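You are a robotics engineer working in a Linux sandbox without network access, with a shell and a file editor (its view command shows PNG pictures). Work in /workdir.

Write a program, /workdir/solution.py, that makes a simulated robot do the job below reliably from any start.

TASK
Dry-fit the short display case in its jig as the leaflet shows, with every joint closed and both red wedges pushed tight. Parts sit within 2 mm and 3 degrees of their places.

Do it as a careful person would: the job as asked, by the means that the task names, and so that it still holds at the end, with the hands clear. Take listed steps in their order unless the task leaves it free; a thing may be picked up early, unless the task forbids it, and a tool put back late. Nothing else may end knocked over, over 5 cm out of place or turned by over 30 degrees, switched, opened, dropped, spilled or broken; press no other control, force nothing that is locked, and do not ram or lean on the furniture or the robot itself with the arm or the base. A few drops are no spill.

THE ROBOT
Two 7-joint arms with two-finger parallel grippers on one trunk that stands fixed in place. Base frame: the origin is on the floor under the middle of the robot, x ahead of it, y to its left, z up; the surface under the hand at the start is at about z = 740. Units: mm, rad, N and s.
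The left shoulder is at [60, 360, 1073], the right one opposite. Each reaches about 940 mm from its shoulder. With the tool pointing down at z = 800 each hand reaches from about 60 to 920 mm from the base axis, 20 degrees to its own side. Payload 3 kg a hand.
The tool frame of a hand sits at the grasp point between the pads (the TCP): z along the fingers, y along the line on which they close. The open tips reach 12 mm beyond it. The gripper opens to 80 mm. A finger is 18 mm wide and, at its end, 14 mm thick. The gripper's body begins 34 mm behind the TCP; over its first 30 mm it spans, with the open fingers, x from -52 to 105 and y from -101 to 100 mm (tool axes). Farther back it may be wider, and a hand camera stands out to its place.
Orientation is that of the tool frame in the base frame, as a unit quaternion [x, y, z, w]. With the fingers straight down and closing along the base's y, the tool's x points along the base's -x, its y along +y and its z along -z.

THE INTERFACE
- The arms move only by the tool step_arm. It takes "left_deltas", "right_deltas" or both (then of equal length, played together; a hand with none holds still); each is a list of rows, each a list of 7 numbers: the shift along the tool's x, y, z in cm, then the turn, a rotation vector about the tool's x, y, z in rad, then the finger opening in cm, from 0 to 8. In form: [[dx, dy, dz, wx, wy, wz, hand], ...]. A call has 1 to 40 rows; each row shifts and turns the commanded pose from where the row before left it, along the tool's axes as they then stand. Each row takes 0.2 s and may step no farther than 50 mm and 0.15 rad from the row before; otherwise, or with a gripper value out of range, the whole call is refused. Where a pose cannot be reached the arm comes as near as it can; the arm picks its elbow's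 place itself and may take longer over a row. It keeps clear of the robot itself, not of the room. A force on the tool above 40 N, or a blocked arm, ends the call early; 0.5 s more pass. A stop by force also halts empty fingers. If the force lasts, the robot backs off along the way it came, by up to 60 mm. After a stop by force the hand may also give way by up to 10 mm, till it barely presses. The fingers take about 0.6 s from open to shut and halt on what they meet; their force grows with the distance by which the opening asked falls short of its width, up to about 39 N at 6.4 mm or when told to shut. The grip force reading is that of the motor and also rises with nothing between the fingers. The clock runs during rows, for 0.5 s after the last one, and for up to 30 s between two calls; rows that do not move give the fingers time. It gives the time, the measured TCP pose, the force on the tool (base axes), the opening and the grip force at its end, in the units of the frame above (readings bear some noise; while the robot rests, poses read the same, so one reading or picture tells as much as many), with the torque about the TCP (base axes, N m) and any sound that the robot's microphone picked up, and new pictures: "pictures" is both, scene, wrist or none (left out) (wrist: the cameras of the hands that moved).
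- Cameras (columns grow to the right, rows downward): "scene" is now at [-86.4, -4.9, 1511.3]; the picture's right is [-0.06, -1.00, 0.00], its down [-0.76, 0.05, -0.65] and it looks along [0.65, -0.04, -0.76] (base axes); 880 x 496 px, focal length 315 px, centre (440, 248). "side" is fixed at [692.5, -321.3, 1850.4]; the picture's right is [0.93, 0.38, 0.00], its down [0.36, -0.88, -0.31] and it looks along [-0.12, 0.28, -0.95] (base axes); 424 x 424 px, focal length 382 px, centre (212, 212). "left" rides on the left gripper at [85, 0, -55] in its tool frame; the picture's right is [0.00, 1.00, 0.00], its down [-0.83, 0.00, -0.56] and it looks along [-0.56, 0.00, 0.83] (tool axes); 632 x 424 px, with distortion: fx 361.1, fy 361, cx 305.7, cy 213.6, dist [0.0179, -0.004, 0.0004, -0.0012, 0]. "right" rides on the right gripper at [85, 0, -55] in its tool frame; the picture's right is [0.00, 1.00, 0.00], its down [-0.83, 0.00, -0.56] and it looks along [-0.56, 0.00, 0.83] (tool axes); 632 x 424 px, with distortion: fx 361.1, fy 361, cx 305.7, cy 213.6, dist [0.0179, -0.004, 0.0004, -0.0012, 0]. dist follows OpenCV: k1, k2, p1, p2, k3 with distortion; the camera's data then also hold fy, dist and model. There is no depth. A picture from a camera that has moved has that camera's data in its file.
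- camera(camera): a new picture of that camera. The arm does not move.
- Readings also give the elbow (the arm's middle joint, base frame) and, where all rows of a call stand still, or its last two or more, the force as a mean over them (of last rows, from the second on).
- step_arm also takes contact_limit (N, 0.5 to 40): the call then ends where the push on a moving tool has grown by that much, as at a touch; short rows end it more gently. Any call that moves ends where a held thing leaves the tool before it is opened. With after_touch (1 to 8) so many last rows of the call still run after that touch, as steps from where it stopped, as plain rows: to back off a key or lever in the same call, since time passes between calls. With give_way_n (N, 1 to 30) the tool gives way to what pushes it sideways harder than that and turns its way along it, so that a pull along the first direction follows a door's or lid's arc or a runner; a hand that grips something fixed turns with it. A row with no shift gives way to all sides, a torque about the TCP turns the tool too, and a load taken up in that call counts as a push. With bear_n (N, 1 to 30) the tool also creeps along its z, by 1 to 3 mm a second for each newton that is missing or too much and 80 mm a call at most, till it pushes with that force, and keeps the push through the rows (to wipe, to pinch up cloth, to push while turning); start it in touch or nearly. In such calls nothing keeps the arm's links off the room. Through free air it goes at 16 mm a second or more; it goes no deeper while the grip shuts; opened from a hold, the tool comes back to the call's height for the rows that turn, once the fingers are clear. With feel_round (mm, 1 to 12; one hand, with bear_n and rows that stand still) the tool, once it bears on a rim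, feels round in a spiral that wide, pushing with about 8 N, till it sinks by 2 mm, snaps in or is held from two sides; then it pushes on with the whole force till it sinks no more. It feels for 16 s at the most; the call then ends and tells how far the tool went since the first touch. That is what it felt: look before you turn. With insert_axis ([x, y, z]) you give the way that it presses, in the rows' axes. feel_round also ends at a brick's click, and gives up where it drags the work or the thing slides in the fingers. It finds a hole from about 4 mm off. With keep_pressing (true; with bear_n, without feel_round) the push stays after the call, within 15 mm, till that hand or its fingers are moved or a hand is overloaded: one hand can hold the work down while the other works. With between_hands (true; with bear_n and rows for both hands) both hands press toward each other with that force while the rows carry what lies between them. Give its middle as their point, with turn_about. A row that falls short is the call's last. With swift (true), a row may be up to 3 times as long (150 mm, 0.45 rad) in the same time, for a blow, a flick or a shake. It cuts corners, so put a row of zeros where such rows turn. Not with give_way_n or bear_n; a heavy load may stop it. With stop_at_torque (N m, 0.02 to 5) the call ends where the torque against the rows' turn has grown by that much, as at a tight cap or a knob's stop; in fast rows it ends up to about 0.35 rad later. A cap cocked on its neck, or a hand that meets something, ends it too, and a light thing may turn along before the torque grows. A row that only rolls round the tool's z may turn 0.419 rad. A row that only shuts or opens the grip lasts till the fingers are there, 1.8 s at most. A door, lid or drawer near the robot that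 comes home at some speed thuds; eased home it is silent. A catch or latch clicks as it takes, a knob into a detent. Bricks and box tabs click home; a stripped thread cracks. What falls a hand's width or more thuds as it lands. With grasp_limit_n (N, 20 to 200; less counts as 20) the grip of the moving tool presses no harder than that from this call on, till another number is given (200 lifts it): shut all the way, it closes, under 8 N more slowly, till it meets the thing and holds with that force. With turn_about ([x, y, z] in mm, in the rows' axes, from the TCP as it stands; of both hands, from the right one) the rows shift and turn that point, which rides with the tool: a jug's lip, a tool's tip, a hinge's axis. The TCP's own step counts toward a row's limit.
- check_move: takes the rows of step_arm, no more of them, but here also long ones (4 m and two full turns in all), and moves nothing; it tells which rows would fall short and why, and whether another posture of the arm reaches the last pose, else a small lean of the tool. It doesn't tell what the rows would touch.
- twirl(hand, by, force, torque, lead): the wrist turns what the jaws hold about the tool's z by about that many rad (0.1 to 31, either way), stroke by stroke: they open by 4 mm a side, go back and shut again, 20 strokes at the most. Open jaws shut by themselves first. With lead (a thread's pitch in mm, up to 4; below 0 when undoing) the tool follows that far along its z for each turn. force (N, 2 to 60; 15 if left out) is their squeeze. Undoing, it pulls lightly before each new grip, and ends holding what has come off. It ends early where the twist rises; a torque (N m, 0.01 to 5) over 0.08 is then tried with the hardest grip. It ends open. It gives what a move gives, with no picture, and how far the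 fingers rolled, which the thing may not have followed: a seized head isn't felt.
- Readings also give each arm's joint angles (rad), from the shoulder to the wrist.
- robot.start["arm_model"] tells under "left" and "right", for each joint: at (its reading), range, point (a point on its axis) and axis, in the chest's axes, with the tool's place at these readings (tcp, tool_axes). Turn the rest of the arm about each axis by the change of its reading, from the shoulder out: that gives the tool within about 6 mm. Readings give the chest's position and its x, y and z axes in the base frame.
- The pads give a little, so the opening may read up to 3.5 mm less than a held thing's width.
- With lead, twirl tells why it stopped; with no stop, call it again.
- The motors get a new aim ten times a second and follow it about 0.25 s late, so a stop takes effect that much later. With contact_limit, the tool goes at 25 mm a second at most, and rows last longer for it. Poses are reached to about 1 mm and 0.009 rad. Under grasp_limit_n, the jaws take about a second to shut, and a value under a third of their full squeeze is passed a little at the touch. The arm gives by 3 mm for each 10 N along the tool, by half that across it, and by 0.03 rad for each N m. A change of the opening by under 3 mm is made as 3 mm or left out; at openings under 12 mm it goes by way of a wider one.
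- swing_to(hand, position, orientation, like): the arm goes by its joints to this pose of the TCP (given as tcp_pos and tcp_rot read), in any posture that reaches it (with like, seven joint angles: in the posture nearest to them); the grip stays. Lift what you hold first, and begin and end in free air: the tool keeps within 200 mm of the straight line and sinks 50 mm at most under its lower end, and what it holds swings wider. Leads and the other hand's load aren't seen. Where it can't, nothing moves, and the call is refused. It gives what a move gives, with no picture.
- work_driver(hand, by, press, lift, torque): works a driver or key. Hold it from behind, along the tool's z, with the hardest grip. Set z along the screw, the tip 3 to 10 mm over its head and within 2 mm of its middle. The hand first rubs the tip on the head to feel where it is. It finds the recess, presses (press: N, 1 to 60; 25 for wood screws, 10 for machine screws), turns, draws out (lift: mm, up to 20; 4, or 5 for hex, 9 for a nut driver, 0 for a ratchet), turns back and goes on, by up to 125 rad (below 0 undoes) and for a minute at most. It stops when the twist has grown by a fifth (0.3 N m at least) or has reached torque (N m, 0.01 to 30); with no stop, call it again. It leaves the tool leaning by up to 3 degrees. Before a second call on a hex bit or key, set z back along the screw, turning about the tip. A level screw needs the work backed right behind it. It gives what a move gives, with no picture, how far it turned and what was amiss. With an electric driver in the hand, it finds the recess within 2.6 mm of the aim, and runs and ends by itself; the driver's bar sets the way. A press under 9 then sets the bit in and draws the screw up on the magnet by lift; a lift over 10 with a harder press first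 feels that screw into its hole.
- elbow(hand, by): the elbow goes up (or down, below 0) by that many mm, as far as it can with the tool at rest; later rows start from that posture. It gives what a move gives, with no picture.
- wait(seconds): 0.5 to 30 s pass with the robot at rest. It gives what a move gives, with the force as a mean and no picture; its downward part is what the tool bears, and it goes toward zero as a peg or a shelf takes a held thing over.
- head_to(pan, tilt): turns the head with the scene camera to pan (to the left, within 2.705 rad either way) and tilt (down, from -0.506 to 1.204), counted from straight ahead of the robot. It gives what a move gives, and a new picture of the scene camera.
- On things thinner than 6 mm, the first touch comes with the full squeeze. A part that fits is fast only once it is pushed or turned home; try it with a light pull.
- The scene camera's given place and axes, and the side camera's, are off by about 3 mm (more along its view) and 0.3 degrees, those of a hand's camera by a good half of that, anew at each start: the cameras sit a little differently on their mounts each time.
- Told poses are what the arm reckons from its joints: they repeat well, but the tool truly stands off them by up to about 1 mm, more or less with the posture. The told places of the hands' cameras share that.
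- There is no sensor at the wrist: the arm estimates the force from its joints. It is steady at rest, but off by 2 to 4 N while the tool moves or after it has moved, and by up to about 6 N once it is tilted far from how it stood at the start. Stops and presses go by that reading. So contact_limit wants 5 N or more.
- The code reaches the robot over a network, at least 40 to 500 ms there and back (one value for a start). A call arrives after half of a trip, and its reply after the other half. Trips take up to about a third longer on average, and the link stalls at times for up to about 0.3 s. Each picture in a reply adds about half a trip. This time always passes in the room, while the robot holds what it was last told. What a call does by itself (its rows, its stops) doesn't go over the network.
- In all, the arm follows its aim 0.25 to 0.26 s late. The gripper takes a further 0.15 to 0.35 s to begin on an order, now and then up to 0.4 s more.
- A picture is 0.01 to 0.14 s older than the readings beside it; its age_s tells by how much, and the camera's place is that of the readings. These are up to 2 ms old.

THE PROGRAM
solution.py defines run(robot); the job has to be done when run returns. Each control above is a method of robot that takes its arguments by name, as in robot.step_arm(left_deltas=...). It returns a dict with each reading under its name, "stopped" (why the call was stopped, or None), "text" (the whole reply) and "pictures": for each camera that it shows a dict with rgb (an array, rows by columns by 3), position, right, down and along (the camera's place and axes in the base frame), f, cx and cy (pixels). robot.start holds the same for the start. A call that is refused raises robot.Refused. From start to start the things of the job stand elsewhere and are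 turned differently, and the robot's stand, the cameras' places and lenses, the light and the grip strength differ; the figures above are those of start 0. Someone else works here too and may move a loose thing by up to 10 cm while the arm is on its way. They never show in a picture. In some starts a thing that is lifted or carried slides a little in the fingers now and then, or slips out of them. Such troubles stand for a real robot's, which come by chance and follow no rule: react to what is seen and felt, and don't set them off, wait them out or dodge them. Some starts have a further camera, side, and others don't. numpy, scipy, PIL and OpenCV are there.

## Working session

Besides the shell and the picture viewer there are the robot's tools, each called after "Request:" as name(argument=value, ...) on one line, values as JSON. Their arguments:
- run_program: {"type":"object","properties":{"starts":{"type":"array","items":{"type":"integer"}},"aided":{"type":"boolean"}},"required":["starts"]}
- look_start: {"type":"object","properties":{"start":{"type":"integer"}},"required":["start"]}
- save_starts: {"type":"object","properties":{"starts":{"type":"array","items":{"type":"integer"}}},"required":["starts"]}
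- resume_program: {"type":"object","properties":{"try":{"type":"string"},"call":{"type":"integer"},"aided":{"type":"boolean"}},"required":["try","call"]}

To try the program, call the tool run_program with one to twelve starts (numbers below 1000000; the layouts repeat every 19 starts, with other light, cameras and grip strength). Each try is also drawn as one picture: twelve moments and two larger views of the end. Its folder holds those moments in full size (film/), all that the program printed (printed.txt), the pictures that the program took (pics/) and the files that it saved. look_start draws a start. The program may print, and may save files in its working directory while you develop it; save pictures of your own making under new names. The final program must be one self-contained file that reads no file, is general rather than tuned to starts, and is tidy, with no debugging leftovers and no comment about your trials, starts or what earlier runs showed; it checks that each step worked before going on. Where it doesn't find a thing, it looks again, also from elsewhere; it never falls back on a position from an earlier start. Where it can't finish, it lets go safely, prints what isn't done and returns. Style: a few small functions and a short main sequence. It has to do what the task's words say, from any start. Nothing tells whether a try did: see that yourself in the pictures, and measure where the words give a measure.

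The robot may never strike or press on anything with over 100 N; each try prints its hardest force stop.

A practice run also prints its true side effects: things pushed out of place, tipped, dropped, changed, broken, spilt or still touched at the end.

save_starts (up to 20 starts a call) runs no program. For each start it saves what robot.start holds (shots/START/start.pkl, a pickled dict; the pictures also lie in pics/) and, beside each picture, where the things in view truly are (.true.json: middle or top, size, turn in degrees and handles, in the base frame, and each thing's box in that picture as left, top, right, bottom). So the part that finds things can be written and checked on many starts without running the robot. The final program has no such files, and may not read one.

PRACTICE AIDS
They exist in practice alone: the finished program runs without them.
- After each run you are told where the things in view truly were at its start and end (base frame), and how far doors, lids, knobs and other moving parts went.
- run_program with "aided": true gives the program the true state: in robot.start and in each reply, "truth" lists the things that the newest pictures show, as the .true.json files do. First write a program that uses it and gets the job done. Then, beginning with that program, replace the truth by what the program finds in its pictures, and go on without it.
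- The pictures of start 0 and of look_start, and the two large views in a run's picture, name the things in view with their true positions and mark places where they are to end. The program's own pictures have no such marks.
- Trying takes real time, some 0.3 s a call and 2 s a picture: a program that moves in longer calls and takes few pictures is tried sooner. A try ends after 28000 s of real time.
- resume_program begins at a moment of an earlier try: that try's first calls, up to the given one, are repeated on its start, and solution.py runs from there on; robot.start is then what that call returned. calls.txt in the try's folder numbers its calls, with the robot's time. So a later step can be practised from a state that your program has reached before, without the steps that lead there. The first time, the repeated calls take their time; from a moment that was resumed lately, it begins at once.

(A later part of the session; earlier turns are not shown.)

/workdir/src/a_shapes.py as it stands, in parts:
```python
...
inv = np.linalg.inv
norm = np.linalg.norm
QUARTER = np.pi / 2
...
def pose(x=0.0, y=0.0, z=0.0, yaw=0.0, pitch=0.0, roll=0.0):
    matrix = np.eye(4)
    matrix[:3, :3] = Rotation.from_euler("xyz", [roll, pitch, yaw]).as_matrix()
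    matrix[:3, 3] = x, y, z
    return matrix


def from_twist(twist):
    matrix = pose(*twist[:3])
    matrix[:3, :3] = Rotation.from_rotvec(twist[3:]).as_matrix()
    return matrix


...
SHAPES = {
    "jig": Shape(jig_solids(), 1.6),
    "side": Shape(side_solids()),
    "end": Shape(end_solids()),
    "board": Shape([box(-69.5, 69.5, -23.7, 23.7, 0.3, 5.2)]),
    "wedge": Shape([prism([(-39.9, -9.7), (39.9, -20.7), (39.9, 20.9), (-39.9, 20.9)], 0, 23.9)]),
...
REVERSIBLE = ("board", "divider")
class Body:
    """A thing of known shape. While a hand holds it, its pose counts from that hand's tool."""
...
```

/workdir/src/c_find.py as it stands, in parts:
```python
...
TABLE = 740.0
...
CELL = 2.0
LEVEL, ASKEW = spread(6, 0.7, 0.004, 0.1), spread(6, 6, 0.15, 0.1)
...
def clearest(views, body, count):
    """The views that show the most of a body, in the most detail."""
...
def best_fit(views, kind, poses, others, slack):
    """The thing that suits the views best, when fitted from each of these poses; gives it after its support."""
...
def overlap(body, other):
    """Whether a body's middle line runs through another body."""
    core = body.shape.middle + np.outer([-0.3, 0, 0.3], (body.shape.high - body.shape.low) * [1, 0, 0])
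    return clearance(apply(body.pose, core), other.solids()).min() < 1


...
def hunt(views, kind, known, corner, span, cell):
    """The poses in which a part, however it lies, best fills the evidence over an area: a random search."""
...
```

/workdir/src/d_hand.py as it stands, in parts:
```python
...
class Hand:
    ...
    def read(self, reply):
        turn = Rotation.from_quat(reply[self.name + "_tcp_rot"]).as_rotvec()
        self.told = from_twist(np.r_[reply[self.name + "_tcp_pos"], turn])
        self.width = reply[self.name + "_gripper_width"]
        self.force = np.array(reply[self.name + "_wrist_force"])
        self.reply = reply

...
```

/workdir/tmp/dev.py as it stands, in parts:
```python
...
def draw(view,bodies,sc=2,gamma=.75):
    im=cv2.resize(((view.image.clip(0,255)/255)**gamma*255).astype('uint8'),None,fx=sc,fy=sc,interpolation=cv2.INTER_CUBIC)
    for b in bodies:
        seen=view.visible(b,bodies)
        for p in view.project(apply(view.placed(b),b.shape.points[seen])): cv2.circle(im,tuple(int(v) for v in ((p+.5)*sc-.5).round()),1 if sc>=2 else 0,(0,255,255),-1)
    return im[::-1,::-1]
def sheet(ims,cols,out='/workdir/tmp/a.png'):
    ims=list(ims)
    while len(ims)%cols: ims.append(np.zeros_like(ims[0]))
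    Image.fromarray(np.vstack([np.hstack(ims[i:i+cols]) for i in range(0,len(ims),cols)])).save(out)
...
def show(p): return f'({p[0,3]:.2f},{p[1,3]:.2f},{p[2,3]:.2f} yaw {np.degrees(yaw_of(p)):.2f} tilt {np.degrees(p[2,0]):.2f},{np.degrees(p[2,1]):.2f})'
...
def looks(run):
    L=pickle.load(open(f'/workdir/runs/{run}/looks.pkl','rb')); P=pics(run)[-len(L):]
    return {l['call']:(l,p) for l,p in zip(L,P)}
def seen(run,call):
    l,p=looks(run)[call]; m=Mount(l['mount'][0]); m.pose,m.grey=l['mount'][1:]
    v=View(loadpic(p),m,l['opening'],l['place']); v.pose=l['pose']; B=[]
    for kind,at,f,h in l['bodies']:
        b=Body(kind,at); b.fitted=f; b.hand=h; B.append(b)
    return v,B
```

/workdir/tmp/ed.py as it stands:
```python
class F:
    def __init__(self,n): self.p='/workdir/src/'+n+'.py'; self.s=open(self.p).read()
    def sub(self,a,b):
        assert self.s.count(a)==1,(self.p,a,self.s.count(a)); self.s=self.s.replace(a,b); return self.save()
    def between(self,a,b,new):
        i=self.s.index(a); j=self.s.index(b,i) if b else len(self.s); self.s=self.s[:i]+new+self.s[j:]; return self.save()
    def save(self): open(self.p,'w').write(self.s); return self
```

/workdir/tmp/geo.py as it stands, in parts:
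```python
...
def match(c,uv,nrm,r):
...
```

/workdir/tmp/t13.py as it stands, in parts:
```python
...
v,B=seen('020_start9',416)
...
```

View /workdir/tmp/a.png

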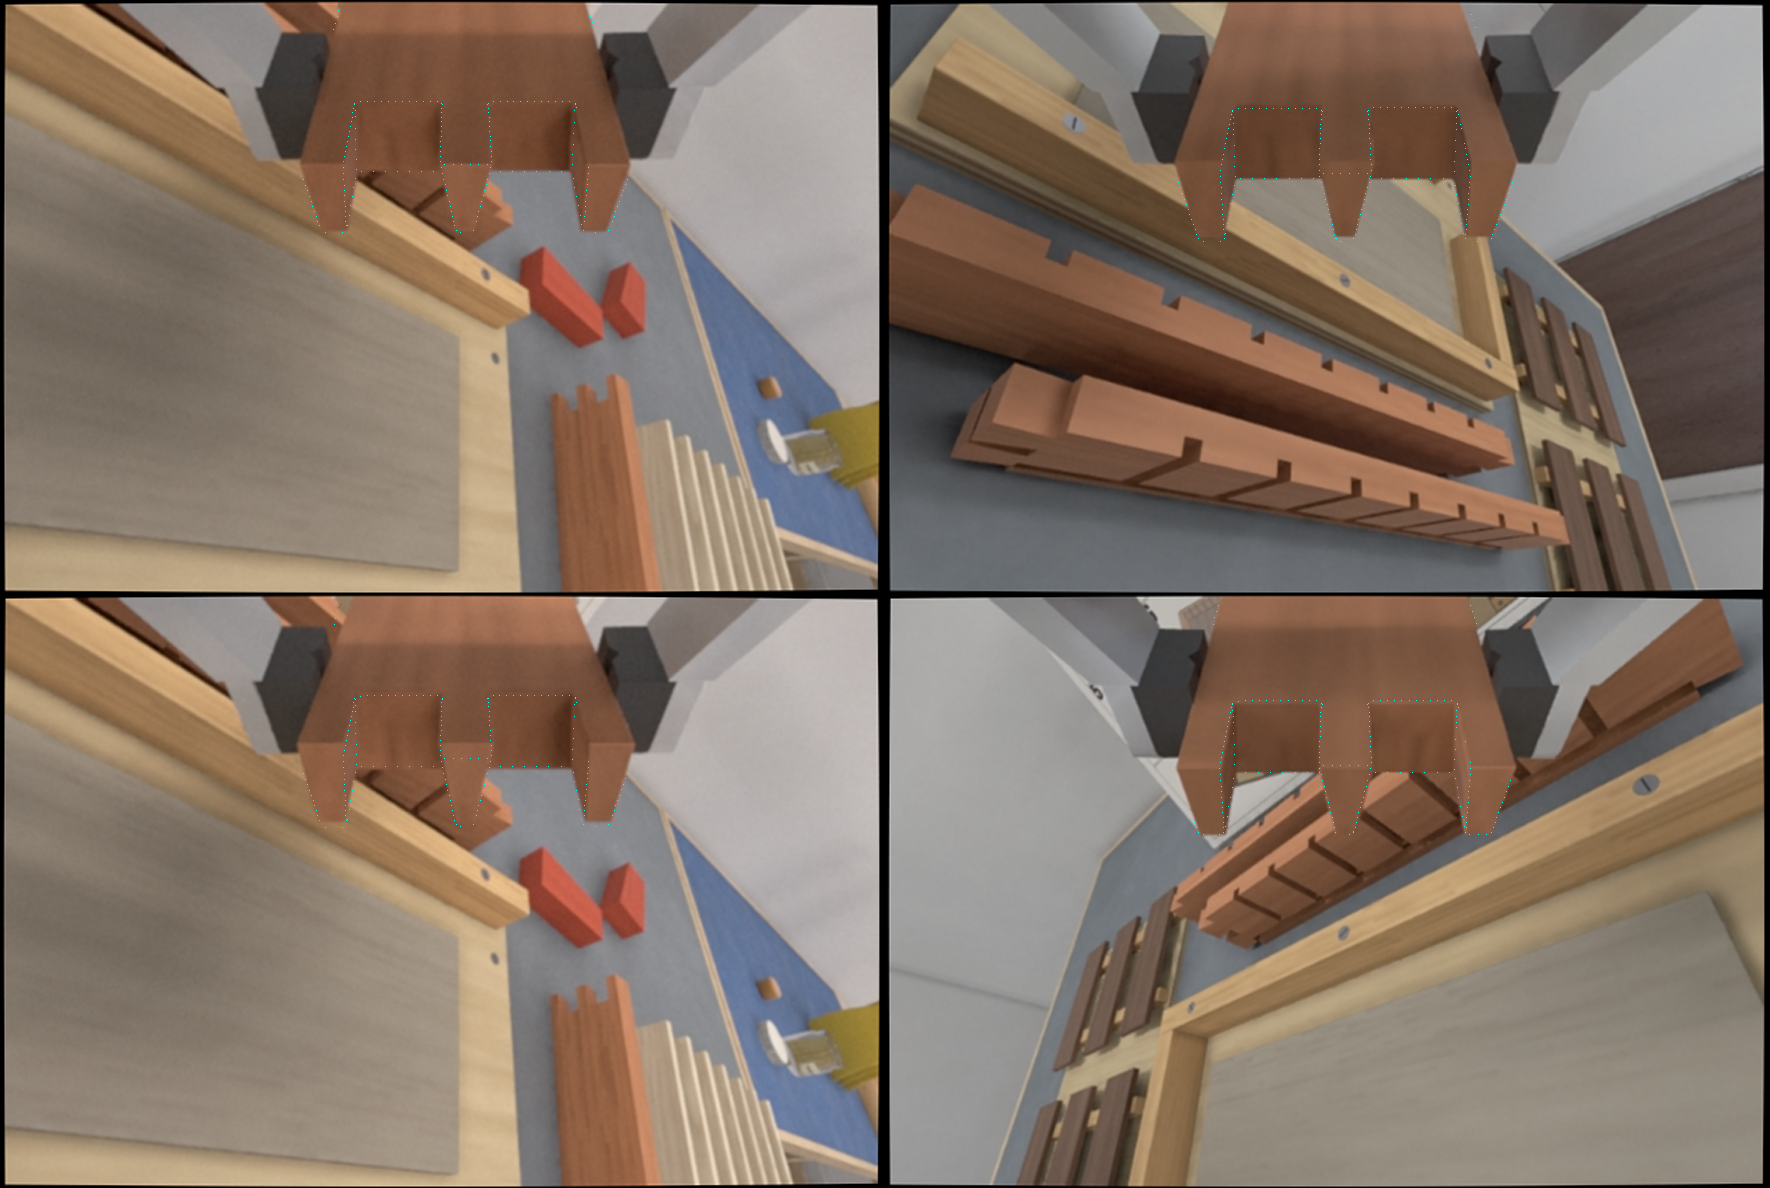

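```bash
cd /workdir; export OMP_NUM_THREADS=1; cat > tmp/t18.py <<'E'
exec(open('/workdir/tmp/dev.py').read())
run='022_start0'; L=looks(run)
def case(c0,c1,at):
    V=[seen(run,q)[0] for q in L if c0<q<=c1]; known=[b for b in seen(run,c1)[1]]
    known=[b for b in known if not (b.kind=='side' and norm(b.pose[:2,3]-at[:2,3])<40)]
    m=pose(*-SHAPES['side'].middle)
    out=[]
    for f in [np.eye(4),pose(yaw=np.pi), pose(pitch=np.pi), pose(roll=np.pi)]:
        t=time.time(); s,b=best_fit(V,'side',[at@inv(m)@f@m@pose(x) for x in (0,-5,5)],known,ASKEW); print(round(s,2),show(b.pose),round(time.time()-t,1)); out.append((s,b))
    b=max(out,key=lambda o:o[0])[1]
    return [draw(v,[b],1) for v in V[:3]]
a=[b for b in seen(run,366 if 366 in L else min(q for q in L if q>364))[1] if b.kind=='side']
print([show(b.pose) for b in a])
at=[b for b in seen(run,360)[1] if b.hand][0]; v=seen(run,360)[0]; p=v.pose@at.pose; p[2,3]=748
ims=case(390,400,p)
ims+=case(496,508,pose(676,-24,792,np.radians(91),0,np.pi))
sheet(ims,3)
E
python tmp/t18.py
```

```text
['(729.84,99.14,740.10 yaw 90.55 tilt 0.02,-0.25)', '(753.08,-257.93,747.98 yaw -60.91 tilt 0.00,-57.30)']
0.92 (753.51,-257.34,748.11 yaw -59.88 tilt 0.00,-57.30) 0.9
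0.84 (753.29,-257.29,748.19 yaw 117.33 tilt -0.03,57.29) 0.7
0.59 (798.35,-231.32,748.63 yaw -60.10 tilt -0.00,-57.29) 0.9
0.83 (798.26,-231.20,748.76 yaw 116.53 tilt 0.05,57.29) 0.7
0.79 (676.84,-24.18,792.29 yaw -89.27 tilt 0.04,-0.00) 1.1
0.69 (676.83,-24.41,792.26 yaw 90.74 tilt -0.07,-0.06) 1.0
0.92 (676.80,-24.17,740.24 yaw -89.27 tilt -0.03,-0.03) 1.1
0.64 (676.87,-24.36,740.28 yaw 90.74 tilt 0.08,-0.07) 1.0
```

View /workdir/tmp/a.png

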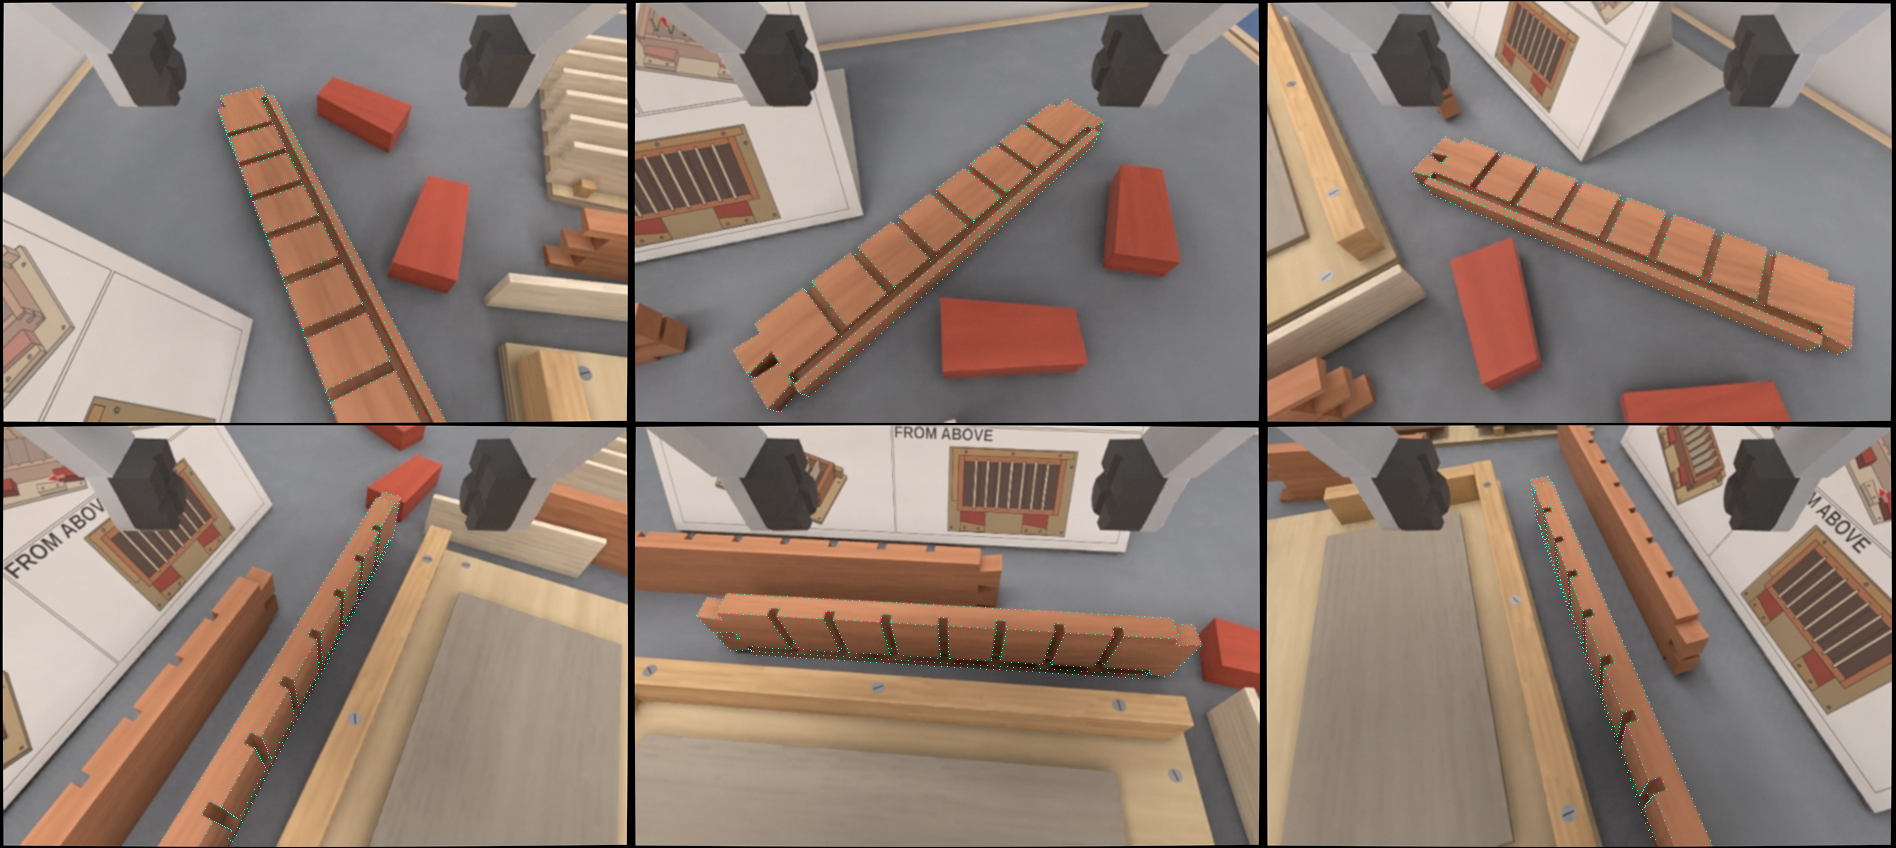

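```bash
cd /workdir; export OMP_NUM_THREADS=1; python - <<'E'
exec(open('tmp/ed.py').read())
f=F('c_find')
f.between('def find_fallen','def rack_under','''def on_table(kind, at):
    """The two poses nearest to this one in which a part lies flat on the table; all count from its middle."""
    half = (SHAPES[kind].high - SHAPES[kind].low) / 2
    yaw, roll = np.arctan2(at[1, 0], at[0, 0]), np.arctan2(at[2, 1], at[2, 2])
    return [pose(*at[:2, 3], TABLE + half[2 - quarters % 2], yaw, 0, quarters * QUARTER)
            for quarters in int(roll // QUARTER) + np.arange(2)]


def find_fallen(views, kind, known, place):
    """A part near a place, in whatever pose; None if the views do not bear one out."""
    foot = pose(*-SHAPES[kind].middle)
    flips = [np.eye(4)] + [pose(yaw=np.pi), pose(pitch=np.pi), pose(roll=np.pi)] * (kind not in REVERSIBLE)
    nudges = [from_twist(step * size * sign) for step in np.diag([5, 5, 5, 0.2, 0.05, 0.05])
              for size, sign in product((1, 2), (-1, 1))]
    poses = hunt(views, kind, known, place - 220, (440, 440), CELL)
    poses += on_table(kind, poses[0])
    near, last = clearest(views, Body(kind, poses[0] @ foot), 6), 0
    poses = [at @ flip for at, flip in product(poses, flips)]
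    for _ in range(6):
        score, body = best_fit(near, kind, [at @ foot for at in poses], known, ASKEW)
        log("    round", show(body.pose), round(score, 2))
        if abs(score - last) < 0.01:
            break
        at, last = body.pose @ inv(foot), score
        poses = [at @ change for change in flips + nudges] + on_table(kind, at)
    if kind in REVERSIBLE and body.pose[2, 2] < 0:
        body.pose = body.pose @ inv(foot) @ pose(roll=np.pi) @ foot
    log("  fallen", kind, show(body.pose), round(score, 2))
    return body if score > 0.7 and not any(overlap(body, other) for other in known) else None


''')
E
cat > tmp/t19.py <<'E'
exec(open('/workdir/tmp/dev.py').read())
import re
V_=os.environ.get('V')
def log(*a):
    if V_ or 'fallen' in a[0]: print(*a,end='\n' if V_ else ' ')
ims=[]
for arg in sys.argv[1:]:
    run,_,only=arg.partition(':'); T=open(f'runs/{run}/log.txt').read(); L=looks(run)
    for c0,kind,x,y,c1,old in re.findall(r"^c(\d+) +seek (\w+) \[ *([-\d.]+) +([-\d.]+) *\].*?^c(\d+) +fallen \w+ (.*?)$",T,re.M|re.S):
        c0,c1=int(c0),int(c1)
        if only and str(c0) not in only.split(','): continue
        k=[q for q in L if q<=c0][-12:]+[q for q in L if c0<q<=c1]
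        V=[seen(run,q)[0] for q in k]; known=seen(run,k[-1])[1]
        t=time.time(); print(run,c0,'was',old[-5:],end=' '); b=find_fallen(V,kind,known,np.array([float(x),float(y)])); print(round(time.time()-t),'s',flush=True)
        if only:
            ims+=[draw(v,[b] if b else [],1) for v in V[-5:-2]]
if ims: sheet(ims,3)
E
(python tmp/t19.py 022_start0:390,400,439,496,508,548 > tmp/o1.txt 2>&1 & python tmp/t19.py 022_start0:87,273,306,560,600,612 022_start8 > tmp/o2.txt 2>&1; wait); cat tmp/o1.txt tmp/o2.txt
```

```text
022_start0 390 was  0.37   fallen side (753.55,-257.30,747.95 yaw -67.66 tilt 0.05,-57.29) 0.93 34 s
022_start0 400 was  0.64   fallen side (753.33,-257.27,748.21 yaw -66.80 tilt 0.03,-57.30) 0.91 48 s
022_start0 439 was ) 0.7   fallen side (753.45,-257.43,747.95 yaw -69.67 tilt 0.04,-57.30) 0.92 32 s
022_start0 496 was  0.29   fallen side (694.65,-9.53,756.45 yaw 90.69 tilt -0.08,56.87) 0.48 36 s
022_start0 508 was  0.35   fallen side (676.94,-24.40,740.25 yaw -89.26 tilt -0.02,0.00) 0.97 33 s
022_start0 548 was  0.38   fallen side (676.69,-24.26,740.16 yaw -89.27 tilt -0.04,-0.05) 0.92 50 s
022_start0 87 was  0.93   fallen end (475.83,230.92,747.93 yaw 6.26 tilt -0.04,-57.29) 0.95 16 s
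022_start0 273 was  0.64   fallen divider (1040.80,454.43,746.13 yaw -89.99 tilt 0.58,44.05) 0.69 12 s
022_start0 306 was  0.92   fallen divider (888.77,362.41,742.96 yaw 148.85 tilt -0.22,-57.29) 0.93 9 s
022_start0 560 was  0.41   fallen side (676.91,-24.44,740.26 yaw -89.26 tilt -0.05,0.00) 0.97 32 s
022_start0 600 was  0.48   fallen side (676.76,-24.24,740.19 yaw -89.27 tilt -0.07,-0.02) 0.92 33 s
022_start0 612 was  0.38   fallen side (676.89,-24.39,740.08 yaw -89.26 tilt -0.06,0.01) 0.97 33 s
022_start8 87 was  0.98   fallen end (697.53,-243.94,747.85 yaw -162.62 tilt -0.07,-57.30) 0.98 15 s
022_start8 145 was  0.97   fallen end (656.65,-221.86,747.89 yaw -92.40 tilt -0.15,-57.30) 0.98 14 s
022_start8 189 was  0.98   fallen end (711.41,-325.37,747.80 yaw -99.32 tilt 0.10,-57.30) 0.98 15 s
```

```bash
cd /workdir; python - <<'E'
import re,glob,numpy as np,collections
D=collections.defaultdict(list)
for f in sorted(glob.glob('runs/020_*/log.txt')):
    step=''
    for l in open(f):
        m=re.match(r'c\d+ == (\d+) (\w+)',l)
        if m: step=m[2]; n=collections.Counter()
        m=re.search(r'measured (\w+) \(([-\d.]+),([-\d.]+),([-\d.]+) yaw ([-\d.]+) tilt ([-\d.]+),([-\d.]+)\) ([\d.]+)',l)
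        if m:
            v=list(map(float,m.groups()[1:])); k=m[1]
            if k in('side',): k+='F' if v[0]>0 else 'N'
            if k in('end','wedge'): k+='L' if v[1]>0 else 'R'
            D[step,k].append(v)
np.set_printoptions(precision=2,suppress=True,linewidth=170)
for k,v in D.items():
    v=np.array(v); v[:,3]=(v[:,3]+45)%90-45; print(k,len(v),'min',v.min(0),'max',v.max(0)[:6])
E
grep -A45 "== 25 divider" runs/020_start7/log.txt | grep "lead\|==" | head -14; grep -h -A14 "right_end\|near_side" runs/020_start7/log.txt | grep "lead\|==\|steer" | head -30
```

```text
('far_side', 'sideF') 11 min [72.12 -1.76 -0.59 -0.05 -0.1  -0.07  0.78] max [72.43 -0.3  -0.01  0.05  0.06  0.08]
('close_corner', 'sideF') 9 min [71.52  0.28 -0.36 -0.23 -0.05 -0.01  0.87] max [72.36  0.62 -0.02  0.01  0.02  0.11]
('close_corner', 'endL') 9 min [  0.23 152.27  -0.76  -0.18  -0.14  -0.18   0.77] max [  0.64 152.76  -0.09  -0.04   0.28   0.02]
('seat_board', 'board') 99 min [ -27.01 -119.56    4.95   -0.6    -0.14   -0.38    0.51] max [  2.39 120.54   6.45   0.88   0.5    0.41]
('right_end', 'sideF') 4 min [72.57  0.37 -0.33  0.   -0.08  0.16  0.82] max [72.67  0.89 -0.07  0.06 -0.01  0.22]
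('right_end', 'endL') 4 min [  0.54 152.47  -0.34  -0.18   0.02  -0.13   0.89] max [  0.63 152.56  -0.15  -0.02   0.16   0.02]
('right_end', 'endR') 4 min [   0.68 -152.87   -0.3    -0.03   -0.18   -0.05    0.85] max [   0.87 -151.94   -0.1     0.27    0.06    0.1 ]
('close_ends', 'sideF') 4 min [72.13  0.51 -0.34 -0.12 -0.06  0.2   0.78] max [72.5   1.06 -0.09 -0.06 -0.03  0.32]
('close_ends', 'endL') 4 min [  0.24 152.53  -0.33  -0.03   0.02  -0.14   0.85] max [  0.5  152.76  -0.19   0.     0.15   0.01]
('close_ends', 'endR') 4 min [  -0.26 -151.4    -0.38    0.02   -0.18   -0.05    0.83] max [   0.23 -150.97   -0.17    0.1     0.03    0.11]
('close_ends', 'sideN') 4 min [-72.09   0.53  -0.15  -0.13  -0.19   0.15   0.91] max [-71.91   1.     0.04  -0.06   0.08   0.39]
('drive_wedge', 'wedgeL') 16 min [-136.29   17.3    -1.13   -0.14   -0.23   -0.01    0.89] max [-100.19  115.9    -0.23    0.3     0.21    0.62]
('drive_wedge', 'wedgeR') 6 min [-102.59 -176.98   -0.89   -3.8     0.02   -0.14    0.42] max [-100.27  -83.23   -0.37   -0.05    0.47    0.31]
('check', 'sideF') 9 min [72.64  0.5  -0.66 -0.02 -0.08  0.23  0.8 ] max [72.94  0.88 -0.01  0.04  0.06  0.4 ]
('check', 'endL') 9 min [  0.56 152.51  -0.34  -0.09   0.02  -0.1    0.84] max [  0.78 152.7   -0.13   0.01   0.13   0.1 ]
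('check', 'endR') 9 min [   0.69 -151.5    -0.4     0.     -0.16   -0.08    0.89] max [   0.85 -151.18   -0.18    0.09    0.05    0.06]
('check', 'sideN') 9 min [-71.5    0.4   -0.15   0.    -0.15  -0.09   0.86] max [-71.27   0.9    0.45   0.03   0.05   0.13]
('check', 'wedgeL') 9 min [-100.63  115.08   -1.15   -0.04   -0.09    0.21    0.86] max [-100.33  115.83   -0.24    0.06    0.31    0.71]
('check', 'wedgeR') 9 min [-100.66  -83.4    -0.94   -1.22   -0.14   -0.14    0.86] max [-100.08  -82.89    0.03    0.08    0.36    0.68]
('finish', 'sideF') 3 min [72.65  0.61 -0.54 -0.01 -0.04  0.25  0.76] max [72.88  0.83 -0.01  0.01  0.02  0.38]
('finish', 'endL') 3 min [  0.52 152.53  -0.24  -0.05   0.02  -0.03   0.85] max [  0.66 152.66  -0.21   0.03   0.12   0.08]
('finish', 'endR') 3 min [   0.51 -151.53   -0.4     0.     -0.13   -0.07    0.87] max [   0.65 -151.29   -0.18    0.05    0.05    0.07]
('finish', 'sideN') 3 min [-71.51   0.42  -0.04   0.    -0.07   0.02   0.87] max [-71.39   0.64   0.31   0.01   0.04   0.11]
('finish', 'wedgeL') 3 min [-100.67  114.14   -1.1    -0.11   -0.04    0.2     0.91] max [-100.47  114.71   -0.41    0.02    0.22    0.62]
('finish', 'wedgeR') 3 min [-100.65  -85.59   -0.86   -0.1    -0.02   -0.12    1.  ] max [-100.49  -85.34   -0.31    0.01    0.25    0.33]
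('finish', 'divider') 21 min [   0.22 -107.15   11.26   -0.17   -0.45   -0.4     0.72] max [  1.29 108.73  15.08   0.15   0.13   0.14]
('again', 'wedgeL') 6 min [-100.24  114.05   -0.75    0.03   -0.04    0.37    0.89] max [-100.01  115.55   -0.21    0.16    0.31    0.71]
('again', 'wedgeR') 6 min [-100.46  -85.9    -0.47   -0.15   -0.1     0.02    0.95] max [-100.07  -83.15    0.09    0.03    0.33    0.68]
c301 == 16 right_end
c311   lead True [-0.54 -0.18  0.53] -0.22 0.12 0.31] [-4.3  1.1 -1.1]
c312   lead True [-0.14 -0.06  1.93] -0.11 0.12 0.31] [-5.3 -1.4  5. ]
c313     steer [-0.93  0.15  0.8 ] [-4.8 -2.1  3.2]
c314     steer [-1.13 -0.05  0.9 ] [-6.9 -2.1  5.5]
c315     steer [-1.13 -0.45  0.8 ] [-4.9 -3.   2.5]
c316   lead True [-0.94  0.42  0.89] -0.22 0.12 0.20] [-4.9 -1.8 -1. ]
c317   lead True [-1.83  0.24  0.79] -0.11 0.00 0.08] [-7.1 -1.   0.4]
c323 == 17 near_side
c333   lead True [-0.05  0.47  0.17] 0.30 -0.12 0.13] [0.6 0.  1.4]
c334   lead True [0.24 0.37 2.87] 0.30 -0.12 0.13] [-1.5  2.1  5.6]
c335     steer [-0.07 -0.14  0.8 ] [0.8 1.3 1.5]
c336     steer [0.32 0.27 0.6 ] [ 0.2  1.8 -0.9]
c337     steer [0.02 0.17 0.59] [-1.2 -1.2 -0.9]
c338   lead True [ 0.12 -0.39  0.79] 0.22 -0.04 0.13] [-0.4  0.1 -0.2]
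c339   lead True [-1.9   0.09  0.68] 0.14 -0.12 -0.03] [-6.2 -1.7  1.7]
c341 == state 18 saved
c341 == 18 close_ends
```

```bash
cd /workdir; for s in 0 7 9; do grep -h "measured divider" runs/020_start$s/log.txt | sed 's/.*divider//' | tr '\n' ' ' | sed 's/ yaw[^)]*)//g'; echo; done; sed -n '/== 2[4-5] divider/,/== 26/p' runs/020_start9/log.txt | grep "lead\|==\|STOP\|gauge" | cut -c1-150; for s in 0 7 9; do grep -B0 "lead" runs/020_start$s/log.txt | tail -35 | awk 'NR%5==0' | cut -c1-90; done; grep -h "measured board" runs/020_*/log.txt | awk '$NF<0.7' | head -5;  grep -h "measured wedge" runs/020_*/log.txt | awk '$NF<0.8'
```

```text
 (0.76,108.73,11.72 1.0  (0.98,72.71,11.80 0.98  (0.77,36.72,11.44 0.97  (0.61,0.65,11.65 1.0  (0.64,-35.31,11.47 1.0  (0.82,-71.11,12.19 0.97  (0.76,-107.07,11.91 1.0 
 (0.22,108.62,11.87 0.99  (0.98,72.44,11.91 0.95  (0.99,36.89,11.33 0.88  (0.70,0.71,12.53 0.99  (0.82,-35.55,11.26 0.95  (1.00,-71.12,11.90 0.85  (0.44,-106.91,12.04 0.97 
 (1.29,107.72,15.08 0.72  (0.58,72.43,12.09 1.0  (0.58,36.87,11.58 0.9  (0.49,0.73,11.99 1.0  (0.78,-35.39,11.38 1.0  (0.68,-71.19,11.89 0.99  (0.64,-107.15,12.00 1.0 
c435   lead True [0.35 0.24 2.56] -0.01 -0.04 0.04] [-3.9 -2.   7.1]
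c450   lead True [ 0.04  0.2  -0.22] -0.10 0.02 0.12] [-0.5  0.9  0.9]
c465   lead True [-0.11  0.33  0.56] 0.19 0.14 0.09] [-0.3 -0.3 -0.3]
c480   lead True [ 0.21 -1.11  0.36] -0.02 0.01 0.17] [-0.5 -2.5  1.7]
c495   lead True [0.13 0.32 2.47] -0.10 -0.02 0.10] [-2.3 -2.   7.1]
--
c515   lead True [0.33 0.27 2.76] 0.15 -0.12 0.12] [ 0.5 -1.   8. ]
c444   lead True [ 0.61 -0.58  2.58] 0.00 0.01 0.17] [-0.9  0.7 11.1]
c459   lead True [ 0.18 -0.33 -0.35] -0.26 0.24 0.11] [ 0.1 -0.3  1.9]
c474   lead True [-0.09 -0.2   0.45] -0.07 -0.09 -0.02] [0.6 2.6 0.2]
c489   lead True [ 0.3  -0.76  0.25] -0.06 0.08 0.08] [-0.4 -2.2  1.9]
c504   lead True [ 0.42 -0.39  2.32] -0.01 -0.03 0.03] [-1.4  2.1  9.3]
--
c525   lead True [-0.1   0.19  2.88] -0.15 -0.01 0.05] [-4.4 -1.5  6.4]
c585   lead True [-0.11 -0.36  2.97] -0.18 -0.10 0.07] [-0.1  0.8  3.1]
c600   lead True [ 0.12  0.21 -0.4 ] 0.00 0.24 0.16] [-0.7  0.7  0.7]
c615   lead True [0.32 0.55 0.61] 0.13 0.00 0.06] [-1.6  0.5 -0.1]
c630   lead True [ 0.13 -1.23 -0.2 ] -0.17 0.01 -0.07] [-0.6 -2.1 -0.1]
c645   lead True [0.67 0.32 2.04] 0.05 -0.02 -0.09] [-1.9  0.7  3. ]
--
c665   lead True [0.42 0.53 3.06] 0.18 0.02 0.16] [-1.4 -0.8  6. ]
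c313   measured board (1.47,-22.90,5.85 yaw 0.01 tilt 0.21,0.05) 0.51
c392   measured wedge (-102.33,-83.34,-0.49 yaw -93.80 tilt 0.42,-0.11) 0.42
```

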